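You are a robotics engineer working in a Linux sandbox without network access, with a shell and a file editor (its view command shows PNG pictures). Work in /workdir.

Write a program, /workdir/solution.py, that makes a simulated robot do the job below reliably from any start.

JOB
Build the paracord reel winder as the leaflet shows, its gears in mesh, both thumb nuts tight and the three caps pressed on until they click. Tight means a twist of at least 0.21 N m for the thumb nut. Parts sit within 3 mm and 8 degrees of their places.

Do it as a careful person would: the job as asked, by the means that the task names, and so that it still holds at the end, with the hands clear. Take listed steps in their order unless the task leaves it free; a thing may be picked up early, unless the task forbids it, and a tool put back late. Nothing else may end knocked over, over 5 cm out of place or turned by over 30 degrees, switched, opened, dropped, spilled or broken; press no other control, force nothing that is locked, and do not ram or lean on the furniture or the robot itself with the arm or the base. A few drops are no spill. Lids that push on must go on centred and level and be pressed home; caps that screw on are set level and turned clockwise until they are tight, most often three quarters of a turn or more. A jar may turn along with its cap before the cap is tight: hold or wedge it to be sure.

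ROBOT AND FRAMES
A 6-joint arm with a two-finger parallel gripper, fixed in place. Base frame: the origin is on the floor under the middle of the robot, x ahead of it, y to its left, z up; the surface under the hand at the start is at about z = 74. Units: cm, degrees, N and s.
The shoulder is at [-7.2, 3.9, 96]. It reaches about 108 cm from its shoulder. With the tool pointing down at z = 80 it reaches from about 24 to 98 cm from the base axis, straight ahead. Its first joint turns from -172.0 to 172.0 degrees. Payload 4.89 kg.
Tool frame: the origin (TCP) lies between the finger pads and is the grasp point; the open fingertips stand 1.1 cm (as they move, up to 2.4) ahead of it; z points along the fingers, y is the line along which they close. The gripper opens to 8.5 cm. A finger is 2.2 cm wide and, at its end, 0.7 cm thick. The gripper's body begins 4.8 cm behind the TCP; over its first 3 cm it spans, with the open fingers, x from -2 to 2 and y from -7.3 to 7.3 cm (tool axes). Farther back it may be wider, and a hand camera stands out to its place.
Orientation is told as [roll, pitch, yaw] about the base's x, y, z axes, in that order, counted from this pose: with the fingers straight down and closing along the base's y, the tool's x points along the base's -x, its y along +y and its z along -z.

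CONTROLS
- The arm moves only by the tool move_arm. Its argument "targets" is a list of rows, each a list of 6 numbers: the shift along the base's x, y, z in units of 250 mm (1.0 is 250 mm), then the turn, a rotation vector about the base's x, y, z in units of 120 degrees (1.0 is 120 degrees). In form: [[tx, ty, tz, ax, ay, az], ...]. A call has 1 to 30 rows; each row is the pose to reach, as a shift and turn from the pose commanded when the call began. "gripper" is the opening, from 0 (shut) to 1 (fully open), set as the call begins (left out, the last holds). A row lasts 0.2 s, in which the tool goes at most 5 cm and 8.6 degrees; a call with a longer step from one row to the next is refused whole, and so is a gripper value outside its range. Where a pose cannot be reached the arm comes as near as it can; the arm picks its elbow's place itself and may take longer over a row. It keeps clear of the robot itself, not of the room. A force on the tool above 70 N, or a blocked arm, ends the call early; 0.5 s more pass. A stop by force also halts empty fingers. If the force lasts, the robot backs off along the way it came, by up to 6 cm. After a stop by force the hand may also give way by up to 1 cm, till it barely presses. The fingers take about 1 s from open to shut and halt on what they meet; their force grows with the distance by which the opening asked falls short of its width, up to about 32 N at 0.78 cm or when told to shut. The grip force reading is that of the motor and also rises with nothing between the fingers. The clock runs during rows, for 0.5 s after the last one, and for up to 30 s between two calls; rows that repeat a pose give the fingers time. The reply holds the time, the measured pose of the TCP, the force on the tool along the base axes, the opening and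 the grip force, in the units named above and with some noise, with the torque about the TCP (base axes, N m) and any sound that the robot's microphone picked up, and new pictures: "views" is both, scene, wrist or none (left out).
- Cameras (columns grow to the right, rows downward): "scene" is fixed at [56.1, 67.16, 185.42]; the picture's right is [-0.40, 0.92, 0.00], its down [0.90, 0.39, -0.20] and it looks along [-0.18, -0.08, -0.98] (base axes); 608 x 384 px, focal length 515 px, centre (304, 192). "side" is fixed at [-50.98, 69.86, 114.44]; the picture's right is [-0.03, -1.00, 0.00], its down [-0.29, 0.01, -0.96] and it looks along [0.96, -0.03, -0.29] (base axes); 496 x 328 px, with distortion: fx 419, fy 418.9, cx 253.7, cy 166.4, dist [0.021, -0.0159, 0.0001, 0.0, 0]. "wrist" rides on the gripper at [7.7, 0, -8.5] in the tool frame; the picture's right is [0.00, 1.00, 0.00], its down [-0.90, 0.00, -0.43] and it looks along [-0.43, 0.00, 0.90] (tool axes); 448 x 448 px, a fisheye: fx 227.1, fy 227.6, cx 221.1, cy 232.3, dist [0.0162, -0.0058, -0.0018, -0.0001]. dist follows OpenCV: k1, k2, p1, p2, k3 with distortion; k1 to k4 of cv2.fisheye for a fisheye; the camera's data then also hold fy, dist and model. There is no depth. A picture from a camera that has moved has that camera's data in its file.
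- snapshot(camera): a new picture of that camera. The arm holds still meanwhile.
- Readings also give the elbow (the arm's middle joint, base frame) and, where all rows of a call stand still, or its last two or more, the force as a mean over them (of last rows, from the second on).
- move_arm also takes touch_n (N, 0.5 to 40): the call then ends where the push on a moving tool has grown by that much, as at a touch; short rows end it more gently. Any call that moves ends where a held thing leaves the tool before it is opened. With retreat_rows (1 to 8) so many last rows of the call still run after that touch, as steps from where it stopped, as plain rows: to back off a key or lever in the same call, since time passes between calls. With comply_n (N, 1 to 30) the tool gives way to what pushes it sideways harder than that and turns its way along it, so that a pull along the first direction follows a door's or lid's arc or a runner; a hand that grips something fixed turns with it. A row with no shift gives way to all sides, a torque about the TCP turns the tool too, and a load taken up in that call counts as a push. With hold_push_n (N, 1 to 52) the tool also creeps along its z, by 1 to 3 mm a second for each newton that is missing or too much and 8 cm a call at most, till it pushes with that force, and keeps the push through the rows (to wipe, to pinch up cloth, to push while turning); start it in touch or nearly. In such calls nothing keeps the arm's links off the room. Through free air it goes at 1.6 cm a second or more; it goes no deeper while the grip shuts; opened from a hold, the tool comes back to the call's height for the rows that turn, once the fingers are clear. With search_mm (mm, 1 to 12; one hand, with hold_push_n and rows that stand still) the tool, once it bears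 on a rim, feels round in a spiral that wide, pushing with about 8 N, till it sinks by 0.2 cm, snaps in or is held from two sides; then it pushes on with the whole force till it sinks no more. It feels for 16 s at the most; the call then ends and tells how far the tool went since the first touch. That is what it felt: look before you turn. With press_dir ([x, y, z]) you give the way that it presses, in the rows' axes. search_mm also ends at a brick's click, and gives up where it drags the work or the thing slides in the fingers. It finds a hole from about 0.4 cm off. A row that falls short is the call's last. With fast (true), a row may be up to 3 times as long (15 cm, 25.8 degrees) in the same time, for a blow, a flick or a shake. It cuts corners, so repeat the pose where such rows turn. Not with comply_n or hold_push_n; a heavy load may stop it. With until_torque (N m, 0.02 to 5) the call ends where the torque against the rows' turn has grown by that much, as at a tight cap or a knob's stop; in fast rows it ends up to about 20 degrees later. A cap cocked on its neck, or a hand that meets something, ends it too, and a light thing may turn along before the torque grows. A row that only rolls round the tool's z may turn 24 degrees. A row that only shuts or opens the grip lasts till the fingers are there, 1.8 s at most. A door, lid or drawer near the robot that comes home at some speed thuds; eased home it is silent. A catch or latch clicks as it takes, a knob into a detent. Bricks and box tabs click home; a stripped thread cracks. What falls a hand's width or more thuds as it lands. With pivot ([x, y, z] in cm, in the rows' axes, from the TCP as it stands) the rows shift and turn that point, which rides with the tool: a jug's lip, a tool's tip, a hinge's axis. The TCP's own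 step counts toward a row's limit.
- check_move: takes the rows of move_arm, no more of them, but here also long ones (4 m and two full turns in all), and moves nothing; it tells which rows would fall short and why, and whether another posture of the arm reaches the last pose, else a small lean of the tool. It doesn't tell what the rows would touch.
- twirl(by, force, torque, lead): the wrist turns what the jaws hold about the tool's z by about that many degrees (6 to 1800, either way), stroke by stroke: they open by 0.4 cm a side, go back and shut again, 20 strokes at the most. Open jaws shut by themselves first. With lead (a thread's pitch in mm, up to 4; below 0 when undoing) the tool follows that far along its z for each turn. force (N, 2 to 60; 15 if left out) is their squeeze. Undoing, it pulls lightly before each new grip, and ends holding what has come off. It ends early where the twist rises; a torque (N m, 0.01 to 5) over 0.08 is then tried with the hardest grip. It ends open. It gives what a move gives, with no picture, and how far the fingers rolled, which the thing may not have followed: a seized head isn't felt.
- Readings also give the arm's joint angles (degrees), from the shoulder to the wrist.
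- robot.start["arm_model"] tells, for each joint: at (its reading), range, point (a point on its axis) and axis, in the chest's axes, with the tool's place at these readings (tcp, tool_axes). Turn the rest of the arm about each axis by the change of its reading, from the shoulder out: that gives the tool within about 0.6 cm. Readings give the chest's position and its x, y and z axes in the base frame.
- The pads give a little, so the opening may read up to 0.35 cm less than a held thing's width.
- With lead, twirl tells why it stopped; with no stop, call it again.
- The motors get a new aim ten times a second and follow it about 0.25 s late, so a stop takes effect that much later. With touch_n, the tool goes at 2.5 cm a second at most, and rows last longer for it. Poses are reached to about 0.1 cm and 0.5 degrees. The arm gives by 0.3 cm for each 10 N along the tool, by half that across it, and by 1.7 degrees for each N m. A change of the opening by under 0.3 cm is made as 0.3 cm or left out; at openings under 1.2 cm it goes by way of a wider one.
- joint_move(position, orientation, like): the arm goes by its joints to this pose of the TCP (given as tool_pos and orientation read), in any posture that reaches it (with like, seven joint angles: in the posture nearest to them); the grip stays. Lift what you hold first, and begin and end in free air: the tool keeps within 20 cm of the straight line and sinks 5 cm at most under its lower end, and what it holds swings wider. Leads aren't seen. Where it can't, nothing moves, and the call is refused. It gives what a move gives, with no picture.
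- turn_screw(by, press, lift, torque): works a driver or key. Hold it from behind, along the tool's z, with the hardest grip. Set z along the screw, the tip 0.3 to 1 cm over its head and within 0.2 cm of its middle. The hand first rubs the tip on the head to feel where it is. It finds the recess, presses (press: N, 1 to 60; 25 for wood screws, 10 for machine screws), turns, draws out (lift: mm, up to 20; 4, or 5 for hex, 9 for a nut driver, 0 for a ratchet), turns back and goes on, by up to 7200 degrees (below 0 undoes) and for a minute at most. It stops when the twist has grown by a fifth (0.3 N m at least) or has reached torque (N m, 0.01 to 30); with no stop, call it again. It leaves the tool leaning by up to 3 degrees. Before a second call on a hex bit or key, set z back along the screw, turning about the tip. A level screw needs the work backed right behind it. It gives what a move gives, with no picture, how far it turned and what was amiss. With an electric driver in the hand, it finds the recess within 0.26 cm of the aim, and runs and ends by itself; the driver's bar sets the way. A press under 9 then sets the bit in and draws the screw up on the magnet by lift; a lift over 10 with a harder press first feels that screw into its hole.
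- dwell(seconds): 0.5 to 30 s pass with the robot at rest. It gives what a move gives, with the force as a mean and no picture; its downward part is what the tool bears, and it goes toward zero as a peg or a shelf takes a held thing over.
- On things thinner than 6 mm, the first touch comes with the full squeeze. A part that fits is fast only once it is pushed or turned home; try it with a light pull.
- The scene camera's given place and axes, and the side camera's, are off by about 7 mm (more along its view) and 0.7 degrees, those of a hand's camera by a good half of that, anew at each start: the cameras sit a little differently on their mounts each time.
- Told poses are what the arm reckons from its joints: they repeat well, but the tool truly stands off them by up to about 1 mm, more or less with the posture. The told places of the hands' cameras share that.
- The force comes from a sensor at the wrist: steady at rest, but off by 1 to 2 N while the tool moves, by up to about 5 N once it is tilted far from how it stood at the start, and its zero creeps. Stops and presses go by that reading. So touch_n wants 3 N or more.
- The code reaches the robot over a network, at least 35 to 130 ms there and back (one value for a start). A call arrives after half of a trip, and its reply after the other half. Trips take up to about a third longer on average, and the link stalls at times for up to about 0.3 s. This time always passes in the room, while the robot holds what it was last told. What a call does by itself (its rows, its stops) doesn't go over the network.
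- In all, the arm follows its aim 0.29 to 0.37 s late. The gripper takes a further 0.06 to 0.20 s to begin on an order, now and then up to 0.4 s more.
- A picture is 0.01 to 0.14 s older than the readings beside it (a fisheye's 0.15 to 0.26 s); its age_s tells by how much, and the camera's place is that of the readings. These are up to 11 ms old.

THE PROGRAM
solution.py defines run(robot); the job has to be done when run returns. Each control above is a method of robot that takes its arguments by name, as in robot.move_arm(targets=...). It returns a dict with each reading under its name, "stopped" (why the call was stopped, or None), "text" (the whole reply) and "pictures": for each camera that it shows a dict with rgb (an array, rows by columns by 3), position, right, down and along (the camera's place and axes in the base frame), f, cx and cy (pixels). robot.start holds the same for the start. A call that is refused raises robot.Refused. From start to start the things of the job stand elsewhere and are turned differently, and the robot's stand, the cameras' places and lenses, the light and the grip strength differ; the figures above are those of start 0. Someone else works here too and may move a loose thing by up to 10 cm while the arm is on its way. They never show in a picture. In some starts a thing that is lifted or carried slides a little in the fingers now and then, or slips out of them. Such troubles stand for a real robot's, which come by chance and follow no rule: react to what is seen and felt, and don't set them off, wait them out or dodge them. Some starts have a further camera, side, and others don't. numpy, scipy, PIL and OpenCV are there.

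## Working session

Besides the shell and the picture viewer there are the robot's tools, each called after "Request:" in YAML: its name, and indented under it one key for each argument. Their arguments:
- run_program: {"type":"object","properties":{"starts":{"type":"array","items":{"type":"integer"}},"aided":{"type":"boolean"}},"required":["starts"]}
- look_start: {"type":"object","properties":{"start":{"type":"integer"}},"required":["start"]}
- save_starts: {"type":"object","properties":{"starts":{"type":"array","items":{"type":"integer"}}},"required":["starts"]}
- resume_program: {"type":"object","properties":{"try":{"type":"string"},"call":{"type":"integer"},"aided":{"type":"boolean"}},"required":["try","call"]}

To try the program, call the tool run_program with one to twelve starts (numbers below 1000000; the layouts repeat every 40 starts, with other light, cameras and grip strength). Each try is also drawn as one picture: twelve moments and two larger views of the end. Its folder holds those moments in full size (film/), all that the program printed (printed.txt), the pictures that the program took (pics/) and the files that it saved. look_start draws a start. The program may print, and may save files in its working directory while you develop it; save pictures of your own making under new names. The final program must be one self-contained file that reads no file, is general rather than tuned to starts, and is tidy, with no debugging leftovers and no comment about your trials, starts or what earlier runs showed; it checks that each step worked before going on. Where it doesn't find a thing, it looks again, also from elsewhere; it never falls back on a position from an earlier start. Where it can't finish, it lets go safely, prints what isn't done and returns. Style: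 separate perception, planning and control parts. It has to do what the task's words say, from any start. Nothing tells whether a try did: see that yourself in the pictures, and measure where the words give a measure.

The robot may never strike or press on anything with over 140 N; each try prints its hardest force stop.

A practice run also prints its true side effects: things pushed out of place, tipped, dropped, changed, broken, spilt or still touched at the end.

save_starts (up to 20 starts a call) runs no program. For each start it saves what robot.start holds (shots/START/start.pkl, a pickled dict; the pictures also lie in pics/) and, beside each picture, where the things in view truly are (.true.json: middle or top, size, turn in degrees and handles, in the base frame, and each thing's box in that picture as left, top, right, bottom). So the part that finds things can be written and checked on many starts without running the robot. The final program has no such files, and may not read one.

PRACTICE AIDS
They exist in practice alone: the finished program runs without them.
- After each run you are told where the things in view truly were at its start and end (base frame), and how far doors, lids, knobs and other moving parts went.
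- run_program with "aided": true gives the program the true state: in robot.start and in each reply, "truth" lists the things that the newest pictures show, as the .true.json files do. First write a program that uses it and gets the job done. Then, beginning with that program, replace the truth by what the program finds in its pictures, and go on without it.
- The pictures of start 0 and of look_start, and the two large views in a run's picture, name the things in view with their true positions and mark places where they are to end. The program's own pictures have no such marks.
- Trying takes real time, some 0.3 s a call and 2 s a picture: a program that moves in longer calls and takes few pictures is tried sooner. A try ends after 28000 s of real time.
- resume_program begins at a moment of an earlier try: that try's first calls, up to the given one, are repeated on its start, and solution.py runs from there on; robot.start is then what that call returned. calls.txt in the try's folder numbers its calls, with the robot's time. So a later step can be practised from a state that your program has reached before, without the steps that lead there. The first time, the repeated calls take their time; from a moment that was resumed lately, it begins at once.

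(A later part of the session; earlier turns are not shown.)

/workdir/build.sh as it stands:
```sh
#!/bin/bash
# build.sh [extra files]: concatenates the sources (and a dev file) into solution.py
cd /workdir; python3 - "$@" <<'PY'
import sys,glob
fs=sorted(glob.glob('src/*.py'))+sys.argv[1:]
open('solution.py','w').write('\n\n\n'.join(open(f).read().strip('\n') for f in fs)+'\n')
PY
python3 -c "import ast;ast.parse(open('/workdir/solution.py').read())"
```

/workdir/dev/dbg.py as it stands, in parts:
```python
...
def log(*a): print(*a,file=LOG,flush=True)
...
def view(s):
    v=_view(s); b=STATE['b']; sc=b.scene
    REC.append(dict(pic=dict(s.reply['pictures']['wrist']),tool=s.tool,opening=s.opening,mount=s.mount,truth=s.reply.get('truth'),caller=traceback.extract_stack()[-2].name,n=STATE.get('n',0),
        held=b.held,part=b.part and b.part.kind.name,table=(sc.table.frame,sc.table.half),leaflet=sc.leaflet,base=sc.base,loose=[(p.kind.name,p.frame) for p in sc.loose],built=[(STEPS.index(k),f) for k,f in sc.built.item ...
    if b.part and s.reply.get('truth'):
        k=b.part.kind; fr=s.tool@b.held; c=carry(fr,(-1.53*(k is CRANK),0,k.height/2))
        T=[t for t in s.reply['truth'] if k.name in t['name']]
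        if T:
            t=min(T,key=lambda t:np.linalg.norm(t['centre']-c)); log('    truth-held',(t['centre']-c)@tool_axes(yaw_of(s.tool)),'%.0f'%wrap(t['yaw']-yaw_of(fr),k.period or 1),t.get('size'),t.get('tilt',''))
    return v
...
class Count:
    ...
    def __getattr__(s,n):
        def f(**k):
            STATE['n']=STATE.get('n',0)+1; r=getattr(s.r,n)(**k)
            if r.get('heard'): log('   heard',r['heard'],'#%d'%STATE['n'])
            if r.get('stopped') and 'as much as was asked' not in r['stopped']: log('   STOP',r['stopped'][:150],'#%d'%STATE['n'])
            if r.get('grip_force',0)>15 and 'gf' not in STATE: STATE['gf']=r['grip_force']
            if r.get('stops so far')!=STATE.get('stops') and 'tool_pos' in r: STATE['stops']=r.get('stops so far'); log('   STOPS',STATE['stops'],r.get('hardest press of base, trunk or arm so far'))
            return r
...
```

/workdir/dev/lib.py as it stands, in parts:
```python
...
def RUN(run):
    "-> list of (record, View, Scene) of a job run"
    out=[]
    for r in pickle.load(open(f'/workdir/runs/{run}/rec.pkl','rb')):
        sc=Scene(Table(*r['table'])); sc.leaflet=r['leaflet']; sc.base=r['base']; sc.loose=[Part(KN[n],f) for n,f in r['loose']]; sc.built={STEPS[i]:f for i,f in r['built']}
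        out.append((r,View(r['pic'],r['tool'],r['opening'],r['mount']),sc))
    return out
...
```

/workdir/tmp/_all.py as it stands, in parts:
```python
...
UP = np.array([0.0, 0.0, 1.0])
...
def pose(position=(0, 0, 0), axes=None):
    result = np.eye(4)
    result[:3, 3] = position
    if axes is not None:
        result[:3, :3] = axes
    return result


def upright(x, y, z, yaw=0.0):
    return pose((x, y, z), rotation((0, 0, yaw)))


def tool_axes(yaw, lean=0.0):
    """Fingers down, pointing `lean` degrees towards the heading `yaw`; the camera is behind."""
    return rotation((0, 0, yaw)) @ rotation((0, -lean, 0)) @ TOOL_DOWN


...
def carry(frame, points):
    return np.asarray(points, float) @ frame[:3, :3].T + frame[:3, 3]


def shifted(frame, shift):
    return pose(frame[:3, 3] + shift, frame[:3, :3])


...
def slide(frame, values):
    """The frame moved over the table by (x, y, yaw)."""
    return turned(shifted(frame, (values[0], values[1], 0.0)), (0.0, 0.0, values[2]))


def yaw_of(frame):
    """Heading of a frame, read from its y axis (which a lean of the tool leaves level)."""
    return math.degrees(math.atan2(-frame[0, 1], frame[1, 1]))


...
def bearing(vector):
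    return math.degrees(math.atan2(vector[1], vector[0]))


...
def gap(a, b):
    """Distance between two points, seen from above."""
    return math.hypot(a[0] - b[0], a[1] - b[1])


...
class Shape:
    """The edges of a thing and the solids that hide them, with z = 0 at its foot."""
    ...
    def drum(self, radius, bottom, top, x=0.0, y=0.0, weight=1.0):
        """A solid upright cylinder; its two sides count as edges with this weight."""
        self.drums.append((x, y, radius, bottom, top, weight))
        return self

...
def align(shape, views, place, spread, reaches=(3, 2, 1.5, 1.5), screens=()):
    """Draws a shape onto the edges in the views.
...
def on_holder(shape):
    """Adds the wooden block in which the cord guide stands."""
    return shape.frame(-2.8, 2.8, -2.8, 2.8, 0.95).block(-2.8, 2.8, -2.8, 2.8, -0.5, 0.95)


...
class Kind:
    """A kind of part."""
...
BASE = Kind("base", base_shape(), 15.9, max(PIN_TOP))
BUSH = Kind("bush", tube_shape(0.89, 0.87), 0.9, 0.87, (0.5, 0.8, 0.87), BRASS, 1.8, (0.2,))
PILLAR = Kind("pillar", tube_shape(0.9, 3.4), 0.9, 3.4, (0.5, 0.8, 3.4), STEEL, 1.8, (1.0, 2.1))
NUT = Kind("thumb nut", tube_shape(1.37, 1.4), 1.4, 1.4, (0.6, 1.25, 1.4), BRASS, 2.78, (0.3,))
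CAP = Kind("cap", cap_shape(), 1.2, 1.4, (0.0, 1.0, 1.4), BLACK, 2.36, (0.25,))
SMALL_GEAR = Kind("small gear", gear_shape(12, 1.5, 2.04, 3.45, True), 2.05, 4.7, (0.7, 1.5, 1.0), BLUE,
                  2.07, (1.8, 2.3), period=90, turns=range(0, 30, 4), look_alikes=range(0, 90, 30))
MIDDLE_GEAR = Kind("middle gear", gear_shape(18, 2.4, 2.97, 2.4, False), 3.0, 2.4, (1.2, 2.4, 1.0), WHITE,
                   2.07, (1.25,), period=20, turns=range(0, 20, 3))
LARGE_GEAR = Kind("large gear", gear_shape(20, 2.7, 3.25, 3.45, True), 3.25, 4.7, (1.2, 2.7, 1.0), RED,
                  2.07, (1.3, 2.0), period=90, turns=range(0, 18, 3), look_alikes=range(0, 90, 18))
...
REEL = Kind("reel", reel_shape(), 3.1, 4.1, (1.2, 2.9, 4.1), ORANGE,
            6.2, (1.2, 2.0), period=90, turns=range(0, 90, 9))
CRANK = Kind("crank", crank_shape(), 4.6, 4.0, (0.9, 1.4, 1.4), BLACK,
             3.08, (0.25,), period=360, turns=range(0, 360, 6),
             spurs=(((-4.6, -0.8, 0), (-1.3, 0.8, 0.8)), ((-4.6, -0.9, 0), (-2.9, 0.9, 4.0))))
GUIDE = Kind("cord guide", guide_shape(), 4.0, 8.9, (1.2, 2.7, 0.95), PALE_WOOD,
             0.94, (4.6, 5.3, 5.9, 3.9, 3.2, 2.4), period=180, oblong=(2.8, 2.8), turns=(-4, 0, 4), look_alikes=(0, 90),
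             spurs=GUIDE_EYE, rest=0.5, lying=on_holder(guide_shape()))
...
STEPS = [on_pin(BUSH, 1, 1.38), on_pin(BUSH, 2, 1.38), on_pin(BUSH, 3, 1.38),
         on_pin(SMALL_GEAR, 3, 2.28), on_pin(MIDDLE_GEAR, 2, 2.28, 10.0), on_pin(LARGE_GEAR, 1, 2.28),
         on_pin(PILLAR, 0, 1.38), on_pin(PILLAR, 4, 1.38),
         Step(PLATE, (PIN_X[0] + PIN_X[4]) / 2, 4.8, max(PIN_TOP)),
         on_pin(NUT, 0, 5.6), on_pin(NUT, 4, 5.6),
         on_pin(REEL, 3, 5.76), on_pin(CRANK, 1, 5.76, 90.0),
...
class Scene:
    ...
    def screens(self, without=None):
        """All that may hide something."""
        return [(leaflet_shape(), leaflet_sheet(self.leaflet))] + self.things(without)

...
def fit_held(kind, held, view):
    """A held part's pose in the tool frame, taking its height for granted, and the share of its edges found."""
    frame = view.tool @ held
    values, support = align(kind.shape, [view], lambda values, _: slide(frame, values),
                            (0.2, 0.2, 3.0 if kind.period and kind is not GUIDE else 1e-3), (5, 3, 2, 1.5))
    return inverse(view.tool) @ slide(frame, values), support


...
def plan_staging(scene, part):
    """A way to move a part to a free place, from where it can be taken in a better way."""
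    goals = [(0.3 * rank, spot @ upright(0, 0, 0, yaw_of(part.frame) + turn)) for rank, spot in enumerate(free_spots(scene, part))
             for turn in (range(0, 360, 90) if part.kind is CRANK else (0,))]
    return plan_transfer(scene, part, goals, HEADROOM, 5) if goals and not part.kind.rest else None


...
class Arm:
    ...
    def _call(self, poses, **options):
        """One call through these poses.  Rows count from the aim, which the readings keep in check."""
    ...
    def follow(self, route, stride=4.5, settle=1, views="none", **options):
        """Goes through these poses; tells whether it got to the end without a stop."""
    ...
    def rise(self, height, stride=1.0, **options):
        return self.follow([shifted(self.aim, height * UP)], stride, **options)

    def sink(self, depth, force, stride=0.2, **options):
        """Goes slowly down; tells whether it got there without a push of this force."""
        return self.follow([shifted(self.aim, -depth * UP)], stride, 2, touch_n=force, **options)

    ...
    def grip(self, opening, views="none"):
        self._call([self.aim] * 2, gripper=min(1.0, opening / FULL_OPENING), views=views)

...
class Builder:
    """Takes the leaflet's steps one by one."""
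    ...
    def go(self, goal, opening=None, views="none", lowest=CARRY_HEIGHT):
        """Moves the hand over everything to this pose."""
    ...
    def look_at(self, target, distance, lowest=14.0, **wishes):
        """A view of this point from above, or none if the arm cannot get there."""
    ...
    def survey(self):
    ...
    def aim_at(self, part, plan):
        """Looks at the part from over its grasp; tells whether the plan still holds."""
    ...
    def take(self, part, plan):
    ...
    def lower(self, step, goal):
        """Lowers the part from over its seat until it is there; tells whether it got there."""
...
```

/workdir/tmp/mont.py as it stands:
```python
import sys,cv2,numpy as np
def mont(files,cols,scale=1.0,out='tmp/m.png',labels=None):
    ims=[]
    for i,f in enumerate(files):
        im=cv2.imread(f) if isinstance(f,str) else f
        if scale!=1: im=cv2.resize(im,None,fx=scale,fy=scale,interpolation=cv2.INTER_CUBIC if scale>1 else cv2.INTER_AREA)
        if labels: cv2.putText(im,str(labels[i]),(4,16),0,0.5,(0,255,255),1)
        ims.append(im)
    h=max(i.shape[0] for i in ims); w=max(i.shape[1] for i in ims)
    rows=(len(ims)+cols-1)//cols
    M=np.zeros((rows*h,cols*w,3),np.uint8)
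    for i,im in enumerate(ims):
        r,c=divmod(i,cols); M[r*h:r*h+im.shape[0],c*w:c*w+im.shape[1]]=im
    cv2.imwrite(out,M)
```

View /workdir/tmp/o.png

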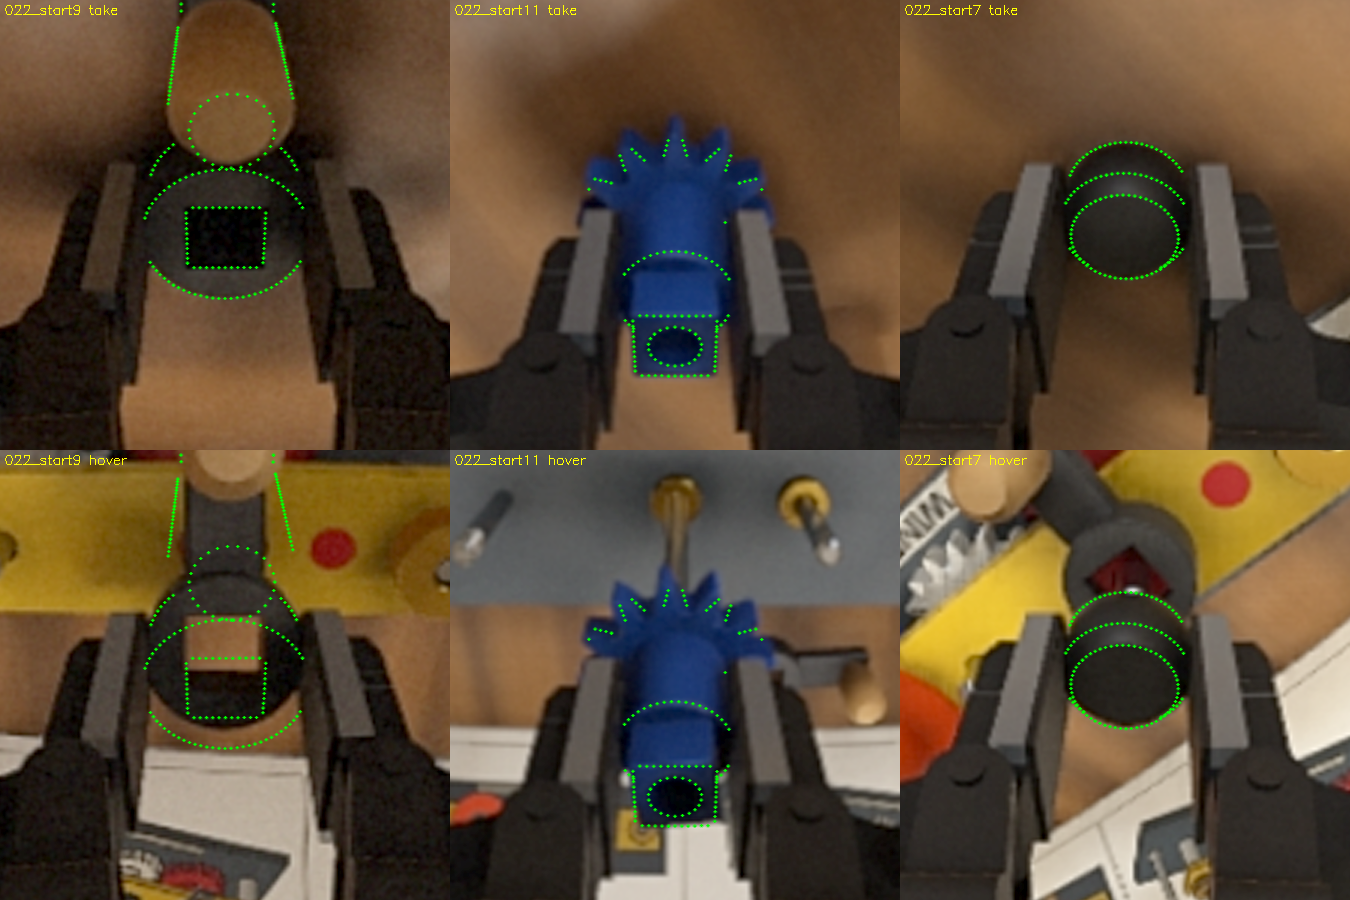

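```bash
cd /workdir
grep "truth-held" runs/022_start7/log.txt | cut -c15-36 | paste - - - - - -; grep -B3 -A3 "did not close" runs/022_start11/log.txt | cut -c1-130; grep -B7 -A5 "feel_round" runs/022_start5/log.txt | cut -c1-130; grep -h confirm runs/022_start[57]/log.txt runs/022_start11/log.txt| sed 's/.*-> //; s/ t.*//' | paste - - - - | cut -c1-200; grep -c "torque grew" runs/022_*/log.txt | paste -s
```

```text
 [ 0.15  0.06 -0.  ] 0	 [-0.1   0.08  0.01] 0	 [-0.05  0.08 -0.  ] 0	 [ 0.09  0.13 -0.05] -	 [-0.07  0.05 -0.01] 0	 [ 0.26 -0.   -0.02] -
 [ 0.04  0.1  -0.03] -	 [0.13 0.15 0.  ] 0 [1	 [ 0.02 -0.06 -0.04] 0	 [0.09 0.14 0.01] -1 [	 [-0.04 -0.1  -0.01] 0	 [ 0.27  0.05 -0.05] 0
 [-0.1  -0.04  0.02] 0	 [ 0.21 -0.05 -0.06] -	 [ 0.13  0.13 -0.07] 0			
   fit (cap@3.0) -> None t938 #383 F-0.7 w3.38 
   choose  -> (T[c1.5 lean0 yaw41 o2.9],cord guide[60.25 36.89 74.45]/-38.6,True) t938 #383 F-0.7 w3.38 
   aim_at  -> True t943 #385 F0.0 w2.95 
  ! take the fingers did not close on the cord guide
  ! fit the fingers did not close on the cord guide
   recover  -> None t955 #390 F-1.0 w2.95 
   choose  -> (T[c1.6 lean0 yaw-49 o2.9],cord guide[60.25 36.92 74.45]/51.4,True) t955 #390 F-1.0 w2.95 
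   aim_at  -> True t964 #393 F0.0 w2.95 
   fit_held  -> ([-0.93 -0.01  3.53]/-58.5,0.51) 
   refit_base  -> [50.22 67.08 73.83]/-53.9 
   hover  -> [55.79 59.45 75.21]/-3.9 t363 #141 F0.0 w1.80  foot[9.43 0.   8.1 ]
   sink (6.07,10.00) -> False t366 #143 F1.2 w1.80 S foot[9.46 0.02 6.85]
   give_way () -> None t368 #144 F7.3 w1.80  foot[9.46 0.03 6.84]
   sink (5.78,10.00) -> False t370 #145 F1.3 w1.80 S foot[9.46 0.04 6.84]
   STOP stopped in row 10: it sank and bears again, or is held from two sides; the commanded pose is now the measured one #146
   feel_round () -> None t377 #146 F3.5 w1.80 S foot[9.69 0.02 1.42]
   sink (0.36,10.00) -> True t379 #147 F8.2 w1.80  foot[9.7  0.03 1.42]
   give_way () -> None t381 #148 F7.8 w1.80  foot[9.7  0.05 1.42]
   sink (0.36,10.00) -> True t383 #149 F14.2 w1.80  foot[9.7  0.06 1.41]
   lower  -> True t383 #149 F14.2 w1.80  foot[9.7  0.06 1.41]
   let_go  -> None t388 #152 F0.3 w2.84 
([-0.07  0.04  0.  ],0.88,0.66)	([ 0.04 -0.05 -0.  ],1.00,0.72)	([-0.01 -0.06  0.  ],0.97,0.73)	([-0.02 -0.02  0.05],0.71,0.52)
([-0.02 -0.04 -0.29],0.89,0.74)	([-0.05  0.05 -0.01],0.79,0.58)	([0.   0.04 0.  ],0.65,0.62)	([ 0.17 -0.19  0.  ],0.96,0.90)
([-0.03  0.01 -0.07],0.98,0.85)	([-0.02  0.01  0.  ],0.52,0.45)	([-0.1   0.07  0.  ],0.94,0.79)	([-0.01  0.01  0.54],0.91,0.79)
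([-0.   -0.04  0.16],0.77,0.71)	([0.04 0.02 0.  ],0.57,0.63)	([-0.02  0.03 -0.  ],0.73,0.69)	([ 0.07  0.05 -0.  ],0.84,0.74)
([-0.02  0.02 -3.69],0.83,0.41)	([-0.06  0.07  0.  ],0.87,0.69)	([ 0.   -0.01 -0.  ],0.97,0.70)	([ 0.   -0.02  0.  ],0.93,0.72)
([-0.01  0.   -1.3 ],0.75,0.51)	([-0.02  0.    0.04],0.89,0.72)	([-0.04  0.01 -0.53],0.81,0.58)	([-0.04  0.02 -0.  ],0.82,0.64)
([-0.05  0.02  0.  ],0.59,0.52)	([ 0.02  0.03 -0.08],0.98,0.86)	([ 0.26 -0.01 -0.  ],0.60,0.40)	([ 0.02 -0.08  0.  ],0.56,0.39)
([0.06 0.01 0.39],0.89,0.78)	([-0.05 -0.09  0.59],0.65,0.62)	([-0.02 -0.    0.  ],0.56,0.55)	([-0.12 -0.    0.  ],0.93,0.84)
([-0.12  0.12  0.  ],0.73,0.69)	([-0.11  0.02 -3.58],0.83,0.61)	([-0.05  0.01  0.  ],0.97,0.64)	([-0.04 -0.03 -0.  ],0.98,0.60)
([-0.02 -0.04  0.  ],0.93,0.59)	([ 0.01 -0.07  2.93],0.71,0.43)	([ 0.02 -0.01  0.04],0.87,0.65)	([-0.01 -0.02 -0.21],0.82,0.55)
([-0.03  0.06  0.  ],0.64,0.53)	([-0.03  0.04  0.  ],0.54,0.51)	([0.   0.06 0.12],0.99,0.83)	([-0.2   0.15  0.  ],0.85,0.65)
([-0.06 -0.04  0.  ],0.52,0.44)	([-0.02 -0.03 -1.49],0.78,0.73)	([-0.02 -0.   -0.14],0.69,0.64)	([-0.02 -0.11  0.  ],0.60,0.51)
([-0.06  0.05  0.  ],0.91,0.77)	([ 0.01 -0.05  0.  ],0.68,0.76)	([-0.09  0.    1.1 ],0.84,0.42)	
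runs/022_start10/log.txt:2	runs/022_start11/log.txt:4	runs/022_start4/log.txt:2	runs/022_start5/log.txt:4	runs/022_start6/log.txt:0	runs/022_start7/log.txt:2	runs/022_start8/log.txt:2	runs/022_start9/log.txt:4
```

```bash
cd /workdir && cat > tmp/t4.py <<'E'
exec(open('/workdir/dev/lib.py').read())
def assembly_shape(sc,skip):
    sh=Shape(0.2); sh.edges=BASE.shape.edges; return sh
def fit(view,sc,screens,zs,shape=BASE.shape,spread=(0.3,0.3,0.5),reaches=(6,4,3,2,1.5)):
    place=lambda v,_=None: shifted(slide(sc.base,v),v[3]*UP)
    v,s=align(shape,[view],place,(*spread,zs),reaches,screens); return place(v),s
E={}
for run in sys.argv[1:]:
    R=RUN(run); B0=next(sc.base for r,_,sc in R if r['loose']); errs={}
    for r,v,sc in R:
        if r['caller']!='hover': continue
        step=STEPS[len(sc.built)]; k=step.kind; T=r['truth']
        tb=[t for t in T if 'base' in t['name']]; tp=[t for t in T if k.name in t['name']]
        if not tb or not tp or k is CRANK or gap(tb[0]['centre'],B0[:3,3])>0.4: continue
        held,_=fit_held(k,r['held'],v); f=v.tool@held; t=min(tp,key=lambda t:np.linalg.norm(t['centre']-f[:3,3]-k.height/2*UP))
        true=carry(upright(*tb[0]['centre'][:2],74,yaw_of(B0)),(step.x,0,0))[:2]-t['centre'][:2]
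        scr=sc.screens(); scr=scr[:1]+scr[2:]+[(k.shape,f)]
        sc.base=B0
        for name,b in (('none',B0),('z.1',fit(v,sc,scr,0.1)[0]),('z0',fit(v,sc,scr,1e-3)[0]),('z0 tight',fit(v,sc,scr,1e-3,spread=(.03,.03,.05),reaches=(3,2,1.5))[0]),('z0 yaw0',fit(v,sc,scr,1e-3,spread=(.3,.3,.01),reaches=(3,2,1.5))[0])):
            e=(carry(b,(step.x,0,0))[:2]-f[:2,3]-true)@B0[:2,:2]; errs.setdefault(name,[]).append(e)
    print(run,len(errs['none']),' | '.join('%s %s max %.2f'%(n,np.sqrt((np.array(e)**2).mean(0)).round(2),np.linalg.norm(e,axis=1).max()) for n,e in errs.items()))
E
export OMP_NUM_THREADS=1; python3 tmp/t4.py 021_start1 021_start2 021_start3 022_start4 022_start5 & python3 tmp/t4.py 022_start7 022_start8 022_start9 022_start10 022_start11; wait
```

```text
022_start7 14 none [0.07 0.07] max 0.18 | z.1 [0.05 0.08] max 0.17 | z0 [0.05 0.08] max 0.15 | z0 tight [0.05 0.08] max 0.14 | z0 yaw0 [0.06 0.08] max 0.17
022_start8 9 none [0.04 0.09] max 0.21 | z.1 [0.03 0.1 ] max 0.21 | z0 [0.04 0.1 ] max 0.19 | z0 tight [0.04 0.1 ] max 0.20 | z0 yaw0 [0.04 0.1 ] max 0.20
022_start9 10 none [0.03 0.05] max 0.09 | z.1 [0.02 0.07] max 0.13 | z0 [0.02 0.07] max 0.12 | z0 tight [0.02 0.07] max 0.12 | z0 yaw0 [0.02 0.07] max 0.13
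022_start10 12 none [0.05 0.03] max 0.11 | z.1 [0.07 0.04] max 0.15 | z0 [0.06 0.03] max 0.11 | z0 tight [0.06 0.03] max 0.10 | z0 yaw0 [0.06 0.03] max 0.10
022_start11 14 none [0.08 0.04] max 0.14 | z.1 [0.08 0.05] max 0.13 | z0 [0.07 0.05] max 0.13 | z0 tight [0.07 0.05] max 0.13 | z0 yaw0 [0.07 0.05] max 0.13
021_start1 14 none [0.08 0.07] max 0.21 | z.1 [0.07 0.05] max 0.14 | z0 [0.07 0.05] max 0.16 | z0 tight [0.07 0.05] max 0.21 | z0 yaw0 [0.07 0.05] max 0.16
021_start2 14 none [0.05 0.05] max 0.12 | z.1 [0.08 0.05] max 0.16 | z0 [0.07 0.05] max 0.13 | z0 tight [0.06 0.05] max 0.13 | z0 yaw0 [0.07 0.05] max 0.13
021_start3 14 none [0.07 0.07] max 0.15 | z.1 [0.07 0.06] max 0.15 | z0 [0.07 0.06] max 0.15 | z0 tight [0.07 0.06] max 0.15 | z0 yaw0 [0.07 0.06] max 0.15
022_start4 10 none [0.04 0.06] max 0.17 | z.1 [0.07 0.06] max 0.23 | z0 [0.03 0.07] max 0.16 | z0 tight [0.03 0.07] max 0.16 | z0 yaw0 [0.03 0.07] max 0.16
022_start5 14 none [0.06 0.09] max 0.20 | z.1 [0.08 0.09] max 0.28 | z0 [0.05 0.09] max 0.19 | z0 tight [0.06 0.08] max 0.18 | z0 yaw0 [0.05 0.08] max 0.18
```

```bash
cd /workdir && cat > dev/ex13.py <<'E'
import random
def run(robot):
    b=Builder(Count(robot)); b.survey(); arm=b.arm; sc=b.scene; rnd=random.Random(int(arm.reply['tool_pos'][0]*100))
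    # picture latency
    out=[]
    for settle in (1,2,3):
        T=arm.aim; arm.rise(3); arm.follow([shifted(arm.aim,(0,-13.5,0))]); arm.follow([shifted(T,(0,0,3))],settle=settle,views='wrist'); p=arm.reply['pictures']['wrist']; t1=arm.tool
        arm._call([arm.aim]*3,views='wrist'); q=arm.reply['pictures']['wrist']
        g=[cv2.cvtColor(x['rgb'],cv2.COLOR_RGB2GRAY)[120:260,150:290].astype(np.float32) for x in (p,q)]
        out.append((settle,p.get('age_s'),np.round(cv2.phaseCorrelate(*g,cv2.createHanningWindow((140,140),cv2.CV_32F))[0],2),(arm.tool[:3,3]-t1[:3,3]).round(2))); arm.follow([T])
    log('latency',out)
    kinds=[CAP,NUT,BUSH,PILLAR,SMALL_GEAR,CRANK,CAP,MIDDLE_GEAR,NUT,LARGE_GEAR,REEL,BUSH,CAP,GUIDE]
    for k in kinds:
        try:
            parts=[p for p in sc.loose if p.kind is k and not getattr(p,'done',0)]
            part=parts[0]; rest=k.rest; k.rest=0; plan=plan_staging(sc,part); k.rest=rest
            if not plan or not b.aim_at(part,plan): continue
            b.take(part,plan)
            if k is GUIDE: sc.rests.append((on_holder(Shape()),part.frame))
            spot=plan.goal[:3,3]; h=6
            if k in (BUSH,NUT,CAP) and rnd.random()<0.3: spot=carry(sc.base,(rnd.choice((-10,-4.5,6,12.5)),rnd.choice((-2.5,2.5)),0)); h=12
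            yaw=yaw_of(arm.tool); T=pose(spot+(h+3+k.radius*.6+(5 if k is GUIDE else 0))*UP,tool_axes(bearing(spot),0)); b.go(T)
            arm.follow([pose(T[:3,3],tool_axes(yaw_of(T),rnd.choice((45,55,65))))]); arm.sink(2 if h==6 else 0,10,0.5); arm.grip(8.5); b.part=None; arm.rise(8); arm.follow([arm.aim],settle=10,views='wrist')
            tr=[t for t in arm.reply['truth'] if k.name in t['name']]
            c=min((np.array(t['centre']) for t in tr),key=lambda c:gap(c,spot)) if tr else spot
            if gap(c,spot)>25 or c[2]<70: c=spot
            c=c*(1,1,0)+74*UP; y0=bearing(c); n0=len(REC)
            for dy,ln in ((0,0),(0,30),(120,25),(-120,25)): b.look_at(c,22,13,yaw=y0+dy,lean=ln)
            for r in REC[n0:]: r['tag']=(k.name,c,n0)
            tr=[t for t in arm.reply['truth'] if k.name in t['name']]
            t=min(tr,key=lambda t:gap(t['centre'],c)) if tr else None; log('DROP',k.name,t and (t['centre'],t['tilt']))
            if t:
                blob=Kind('x',Shape().drum(k.radius+0.5+k.height/4,0,t['centre'][2]-74+k.radius),0,0); sc.rests.append((blob.shape,upright(*t['centre'][:2],74)))
        except Exception as e:
            log('ERR',k.name,repr(e)); arm.rise(6); arm.grip(8.5); b.part=None
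    pickle.dump(REC,open('rec.pkl','wb'))
E
sed -i 's/built=\[(STEPS.index(k),f) for k,f in sc.built.items()\]))/built=[(STEPS.index(k),f) for k,f in sc.built.items()],rests=[(s.drums,s.blocks,f) for s,f in sc.rests]))/' dev/dbg.py
./build.sh dev/dbg.py dev/ex13.py
```

```text
(no output)
```

Request:
run_program:
  starts: [41,43,48,50]
  aided: true

```text
start 41: the program ran to its end; ended at 817 s after 315 calls; force stops 0; side effects: none; picture: runs/023_start41/film.png
truly, at the start (base frame, cm): winder base middle [50.0, 53.9, 79.4], turned -36.0 degrees; shaft bush middle [37.1, 72.6, 74.4], turned -74.0 degrees; large gear middle [21.9, 72.7, 76.3], turned -180.0 degrees; shaft bush middle [34.6, 76.4, 74.4], turned 132.0 degrees; middle gear middle [29.9, 51.6, 75.2], turned -135.0 degrees; shaft bush middle [9.8, 60.3, 74.4], turned -150.0 degrees; small gear middle [37.7, 87.3, 76.3], turned -27.0 degrees; pillar middle [26.8, 61.0, 75.7], turned 78.0 degrees; pillar middle [23.4, 53.4, 75.7], turned 175.0 degrees; bridge plate middle [39.5, 33.1, 75.6], turned -46.0 degrees; crank middle [57.8, 23.5, 76.0], turned -70.0 degrees; winder reel middle [71.9, 28.3, 76.0], turned -23.0 degrees; cord guide middle [81.3, 35.3, 78.9], turned -65.0 degrees; shaft cap middle [43.5, 44.9, 74.7], turned 70.0 degrees; shaft cap middle [73.6, 18.7, 74.7], turned 172.0 degrees; shaft cap middle [46.7, 40.5, 74.7], turned -127.0 degrees
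truly, at the end (base frame, cm): winder base middle [50.0, 53.9, 79.4], turned -36.0 degrees; shaft bush middle [37.3, 72.7, 74.4], turned -75.0 degrees; large gear middle [20.5, 80.3, 76.3], turned -111.0 degrees; shaft bush middle [29.8, 89.8, 74.4], turned 155.0 degrees; middle gear middle [27.4, 64.4, 75.2], turned -75.0 degrees; shaft bush middle [14.1, 64.6, 74.9], turned -17.0 degrees; small gear middle [35.6, 71.2, 75.6], turned -158.0 degrees; pillar middle [31.8, 77.7, 74.9], turned -21.0 degrees; pillar middle [23.4, 53.4, 75.7], turned 175.0 degrees; bridge plate middle [39.5, 33.1, 75.6], turned -46.0 degrees; crank middle [57.8, 23.5, 76.0], turned -70.0 degrees; winder reel middle [70.2, 39.2, 76.0], turned -110.0 degrees; cord guide middle [52.6, 38.6, 74.6], turned -98.0 degrees; shaft cap middle [42.0, 60.5, 76.1], turned 150.0 degrees; shaft cap middle [38.7, 48.9, 75.2], turned 14.0 degrees; shaft cap middle [45.3, 34.6, 74.7], turned -73.0 degrees

start 43: the program ran to its end; ended at 238 s after 107 calls; force stops 0; side effects: none; picture: runs/023_start43/film.png
truly, at the start (base frame, cm): winder base middle [72.0, 12.8, 79.4], turned -90.0 degrees; shaft bush middle [82.2, 49.3, 74.4], turned -126.0 degrees; large gear middle [73.0, 36.5, 76.3], turned -90.0 degrees; shaft bush middle [73.1, 48.7, 74.4], turned 166.0 degrees; middle gear middle [62.7, 36.1, 75.2], turned 98.0 degrees; shaft bush middle [74.9, 54.7, 74.4], turned -56.0 degrees; small gear middle [57.8, 44.9, 76.3], turned 154.0 degrees; pillar middle [82.6, 44.8, 75.7], turned 5.0 degrees; pillar middle [56.8, 51.5, 75.7], turned -149.0 degrees; bridge plate middle [55.4, 21.6, 75.6], turned -92.0 degrees; crank middle [61.1, -14.8, 76.0], turned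 174.0 degrees; winder reel middle [72.6, -8.7, 76.0], turned -59.0 degrees; cord guide middle [86.0, -16.0, 78.9], turned -99.0 degrees; shaft cap middle [62.7, 20.6, 74.7], turned -20.0 degrees; shaft cap middle [67.0, -26.5, 74.7], turned 173.0 degrees; shaft cap middle [62.2, -9.3, 74.7], turned -138.0 degrees
truly, at the end (base frame, cm): winder base middle [72.0, 12.8, 79.4], turned -90.0 degrees; shaft bush middle [82.2, 49.3, 74.4], turned -126.0 degrees; large gear middle [73.0, 36.5, 76.3], turned -90.0 degrees; shaft bush middle [73.1, 48.7, 74.4], turned 166.0 degrees; middle gear middle [62.7, 36.1, 75.2], turned 98.0 degrees; shaft bush middle [74.9, 54.7, 74.4], turned -56.0 degrees; small gear middle [57.8, 44.9, 76.3], turned 154.0 degrees; pillar middle [82.6, 44.8, 75.7], turned 5.0 degrees; pillar middle [56.8, 51.5, 75.7], turned -149.0 degrees; bridge plate middle [55.4, 21.6, 75.6], turned -92.0 degrees; crank middle [61.1, -14.8, 76.0], turned 174.0 degrees; winder reel middle [72.6, -8.7, 76.0], turned -59.0 degrees; cord guide middle [86.0, -16.0, 78.9], turned -99.0 degrees; shaft cap middle [71.2, 16.1, 76.6], turned 94.0 degrees; shaft cap middle [67.0, -26.5, 74.7], turned 173.0 degrees; shaft cap middle [62.2, -9.3, 74.7], turned -138.0 degrees

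start 48: the program ran to its end; ended at 817 s after 315 calls; force stops 0; side effects: none; picture: runs/023_start48/film.png
truly, at the start (base frame, cm): winder base middle [78.0, 11.8, 79.4], turned -85.0 degrees; shaft bush middle [79.9, 36.7, 74.4], turned 147.0 degrees; large gear middle [61.5, 52.9, 76.3], turned -124.0 degrees; shaft bush middle [61.2, 38.9, 74.4], turned -15.0 degrees; middle gear middle [96.1, 44.1, 75.2], turned 153.0 degrees; shaft bush middle [59.3, 42.9, 74.4], turned 171.0 degrees; small gear middle [68.8, 38.4, 76.3], turned 62.0 degrees; pillar middle [70.3, 56.0, 75.7], turned -119.0 degrees; pillar middle [85.1, 52.4, 75.7], turned 42.0 degrees; bridge plate middle [57.7, 12.8, 75.6], turned -89.0 degrees; crank middle [65.9, 22.7, 76.0], turned -66.0 degrees; winder reel middle [80.1, -11.4, 76.0], turned 125.0 degrees; cord guide middle [77.5, -21.2, 78.9], turned -104.0 degrees; shaft cap middle [69.5, -15.6, 74.7], turned 52.0 degrees; shaft cap middle [58.7, -28.6, 74.7], turned -118.0 degrees; shaft cap middle [67.6, 3.9, 74.7], turned 127.0 degrees
truly, at the end (base frame, cm): winder base middle [78.0, 11.8, 79.4], turned -85.0 degrees; shaft bush middle [79.9, 36.7, 74.4], turned 147.0 degrees; large gear middle [70.5, -15.3, 76.3], turned 165.0 degrees; shaft bush middle [81.0, 9.8, 76.3], turned -42.0 degrees; middle gear middle [96.1, 42.8, 75.2], turned 157.0 degrees; shaft bush middle [86.8, 48.9, 74.4], turned -170.0 degrees; small gear middle [71.2, 38.1, 76.3], turned 28.0 degrees; pillar middle [70.3, 56.0, 75.7], turned -119.0 degrees; pillar middle [59.3, -8.9, 74.9], turned 81.0 degrees; bridge plate middle [57.6, 12.8, 75.6], turned -89.0 degrees; crank middle [60.7, 15.0, 76.0], turned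 40.0 degrees; winder reel middle [78.7, -9.5, 76.0], turned 125.0 degrees; cord guide middle [56.1, 46.5, 74.6], turned 104.0 degrees; shaft cap middle [75.8, 21.3, 76.1], turned 106.0 degrees; shaft cap middle [79.2, 17.1, 76.1], turned -21.0 degrees; shaft cap middle [71.3, 44.3, 74.7], turned 76.0 degrees

start 50: the program ran to its end; ended at 836 s after 330 calls; force stops 0; side effects: none; picture: runs/023_start50/film.png
truly, at the start (base frame, cm): winder base middle [48.0, 54.8, 79.4], turned -45.0 degrees; shaft bush middle [8.2, 67.7, 74.4], turned -92.0 degrees; large gear middle [32.8, 84.8, 76.3], turned 34.0 degrees; shaft bush middle [25.6, 50.2, 74.4], turned -163.0 degrees; middle gear middle [26.1, 62.2, 75.2], turned 160.0 degrees; shaft bush middle [41.6, 72.4, 74.4], turned -103.0 degrees; small gear middle [25.5, 74.4, 76.3], turned 80.0 degrees; pillar middle [29.1, 69.4, 75.7], turned -156.0 degrees; pillar middle [34.5, 56.6, 75.7], turned 125.0 degrees; bridge plate middle [39.3, 44.2, 75.6], turned -45.0 degrees; crank middle [67.0, 25.4, 76.0], turned 55.0 degrees; winder reel middle [77.2, 22.8, 76.0], turned -46.0 degrees; cord guide middle [81.9, 37.8, 78.9], turned -69.0 degrees; shaft cap middle [60.4, 28.9, 74.7], turned 40.0 degrees; shaft cap middle [65.1, 43.6, 74.7], turned -71.0 degrees; shaft cap middle [70.7, 16.1, 74.7], turned -169.0 degrees
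truly, at the end (base frame, cm): winder base middle [48.0, 54.8, 79.4], turned -45.0 degrees; shaft bush middle [23.6, 57.2, 74.4], turned 20.0 degrees; large gear middle [39.5, 88.4, 76.3], turned 70.0 degrees; shaft bush middle [25.6, 50.2, 74.4], turned -163.0 degrees; middle gear middle [23.9, 63.2, 75.2], turned -130.0 degrees; shaft bush middle [64.2, 24.2, 74.4], turned -103.0 degrees; small gear middle [25.6, 89.9, 75.4], turned -106.0 degrees; pillar middle [29.1, 69.4, 75.7], turned -156.0 degrees; pillar middle [61.6, 34.1, 74.9], turned 121.0 degrees; bridge plate middle [39.3, 44.2, 75.6], turned -45.0 degrees; crank middle [22.6, 80.0, 76.0], turned 75.0 degrees; winder reel middle [69.1, 44.2, 76.6], turned 63.0 degrees; cord guide middle [32.5, 74.1, 74.6], turned -105.0 degrees; shaft cap middle [62.3, 31.6, 74.7], turned -112.0 degrees; shaft cap middle [54.3, 43.0, 76.1], turned -18.0 degrees; shaft cap middle [48.9, 59.6, 76.1], turned -74.0 degrees
```

```bash
cd /workdir && ls && wc -l src/*.py && ls dev tmp runs 2>/dev/null | head -100
```

```text
build.sh
dev
pics
runs
shots
solution.py
src
start0
tmp
   15 src/00_head.py
   85 src/10_geometry.py
   53 src/15_gripper.py
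  258 src/20_camera.py
  170 src/25_kit.py
  136 src/30_site.py
  236 src/35_parts.py
  174 src/50_planning.py
  134 src/55_grasps.py
  117 src/60_control.py
  278 src/70_job.py
 1656 total
dev:
armlib.py
ba.py
col.py
dbg.py
dims.py
dims2.py
dims3.py
ex1.py
ex10.py
ex11.py
ex12.py
ex13.py
ex2.py
ex3.py
ex4.py
ex5.py
ex6.py
ex7.py
ex8.py
ex9.py
exlib.py
exlib2.py
feas.py
geo.py
lg.sh
lib.py
meas.py
slides.py
sub.py

runs:
003_start6
004_start0
005_start0
006_start0
007_start0
008_start0
009_start0
010_start0
011_start0
012_start0
013_start0
014_start0
015_start12
015_start19
015_start2
015_start24
015_start3
015_start30
016_start2
017_start2
018_start2
019_start2
020_start2
021_start1
021_start2
021_start3
021_start4
022_start10
022_start11
022_start4
022_start5
022_start6
022_start7
022_start8
022_start9
023_start41
023_start43
023_start48
023_start50

tmp:
_all.py
lay0.pkl
lay1.pkl
lay10.pkl
lay11.pkl
lay12.pkl
lay13.pkl
lay14.pkl
lay15.pkl
lay16.pkl
lay17.pkl
lay18.pkl
lay19.pkl
lay2.pkl
lay20.pkl
lay21.pkl
lay22.pkl
lay23.pkl
lay24.pkl
lay25.pkl
lay26.pkl
lay27.pkl
lay28.pkl
lay29.pkl
lay3.pkl
lay30.pkl
lay31.pkl
```

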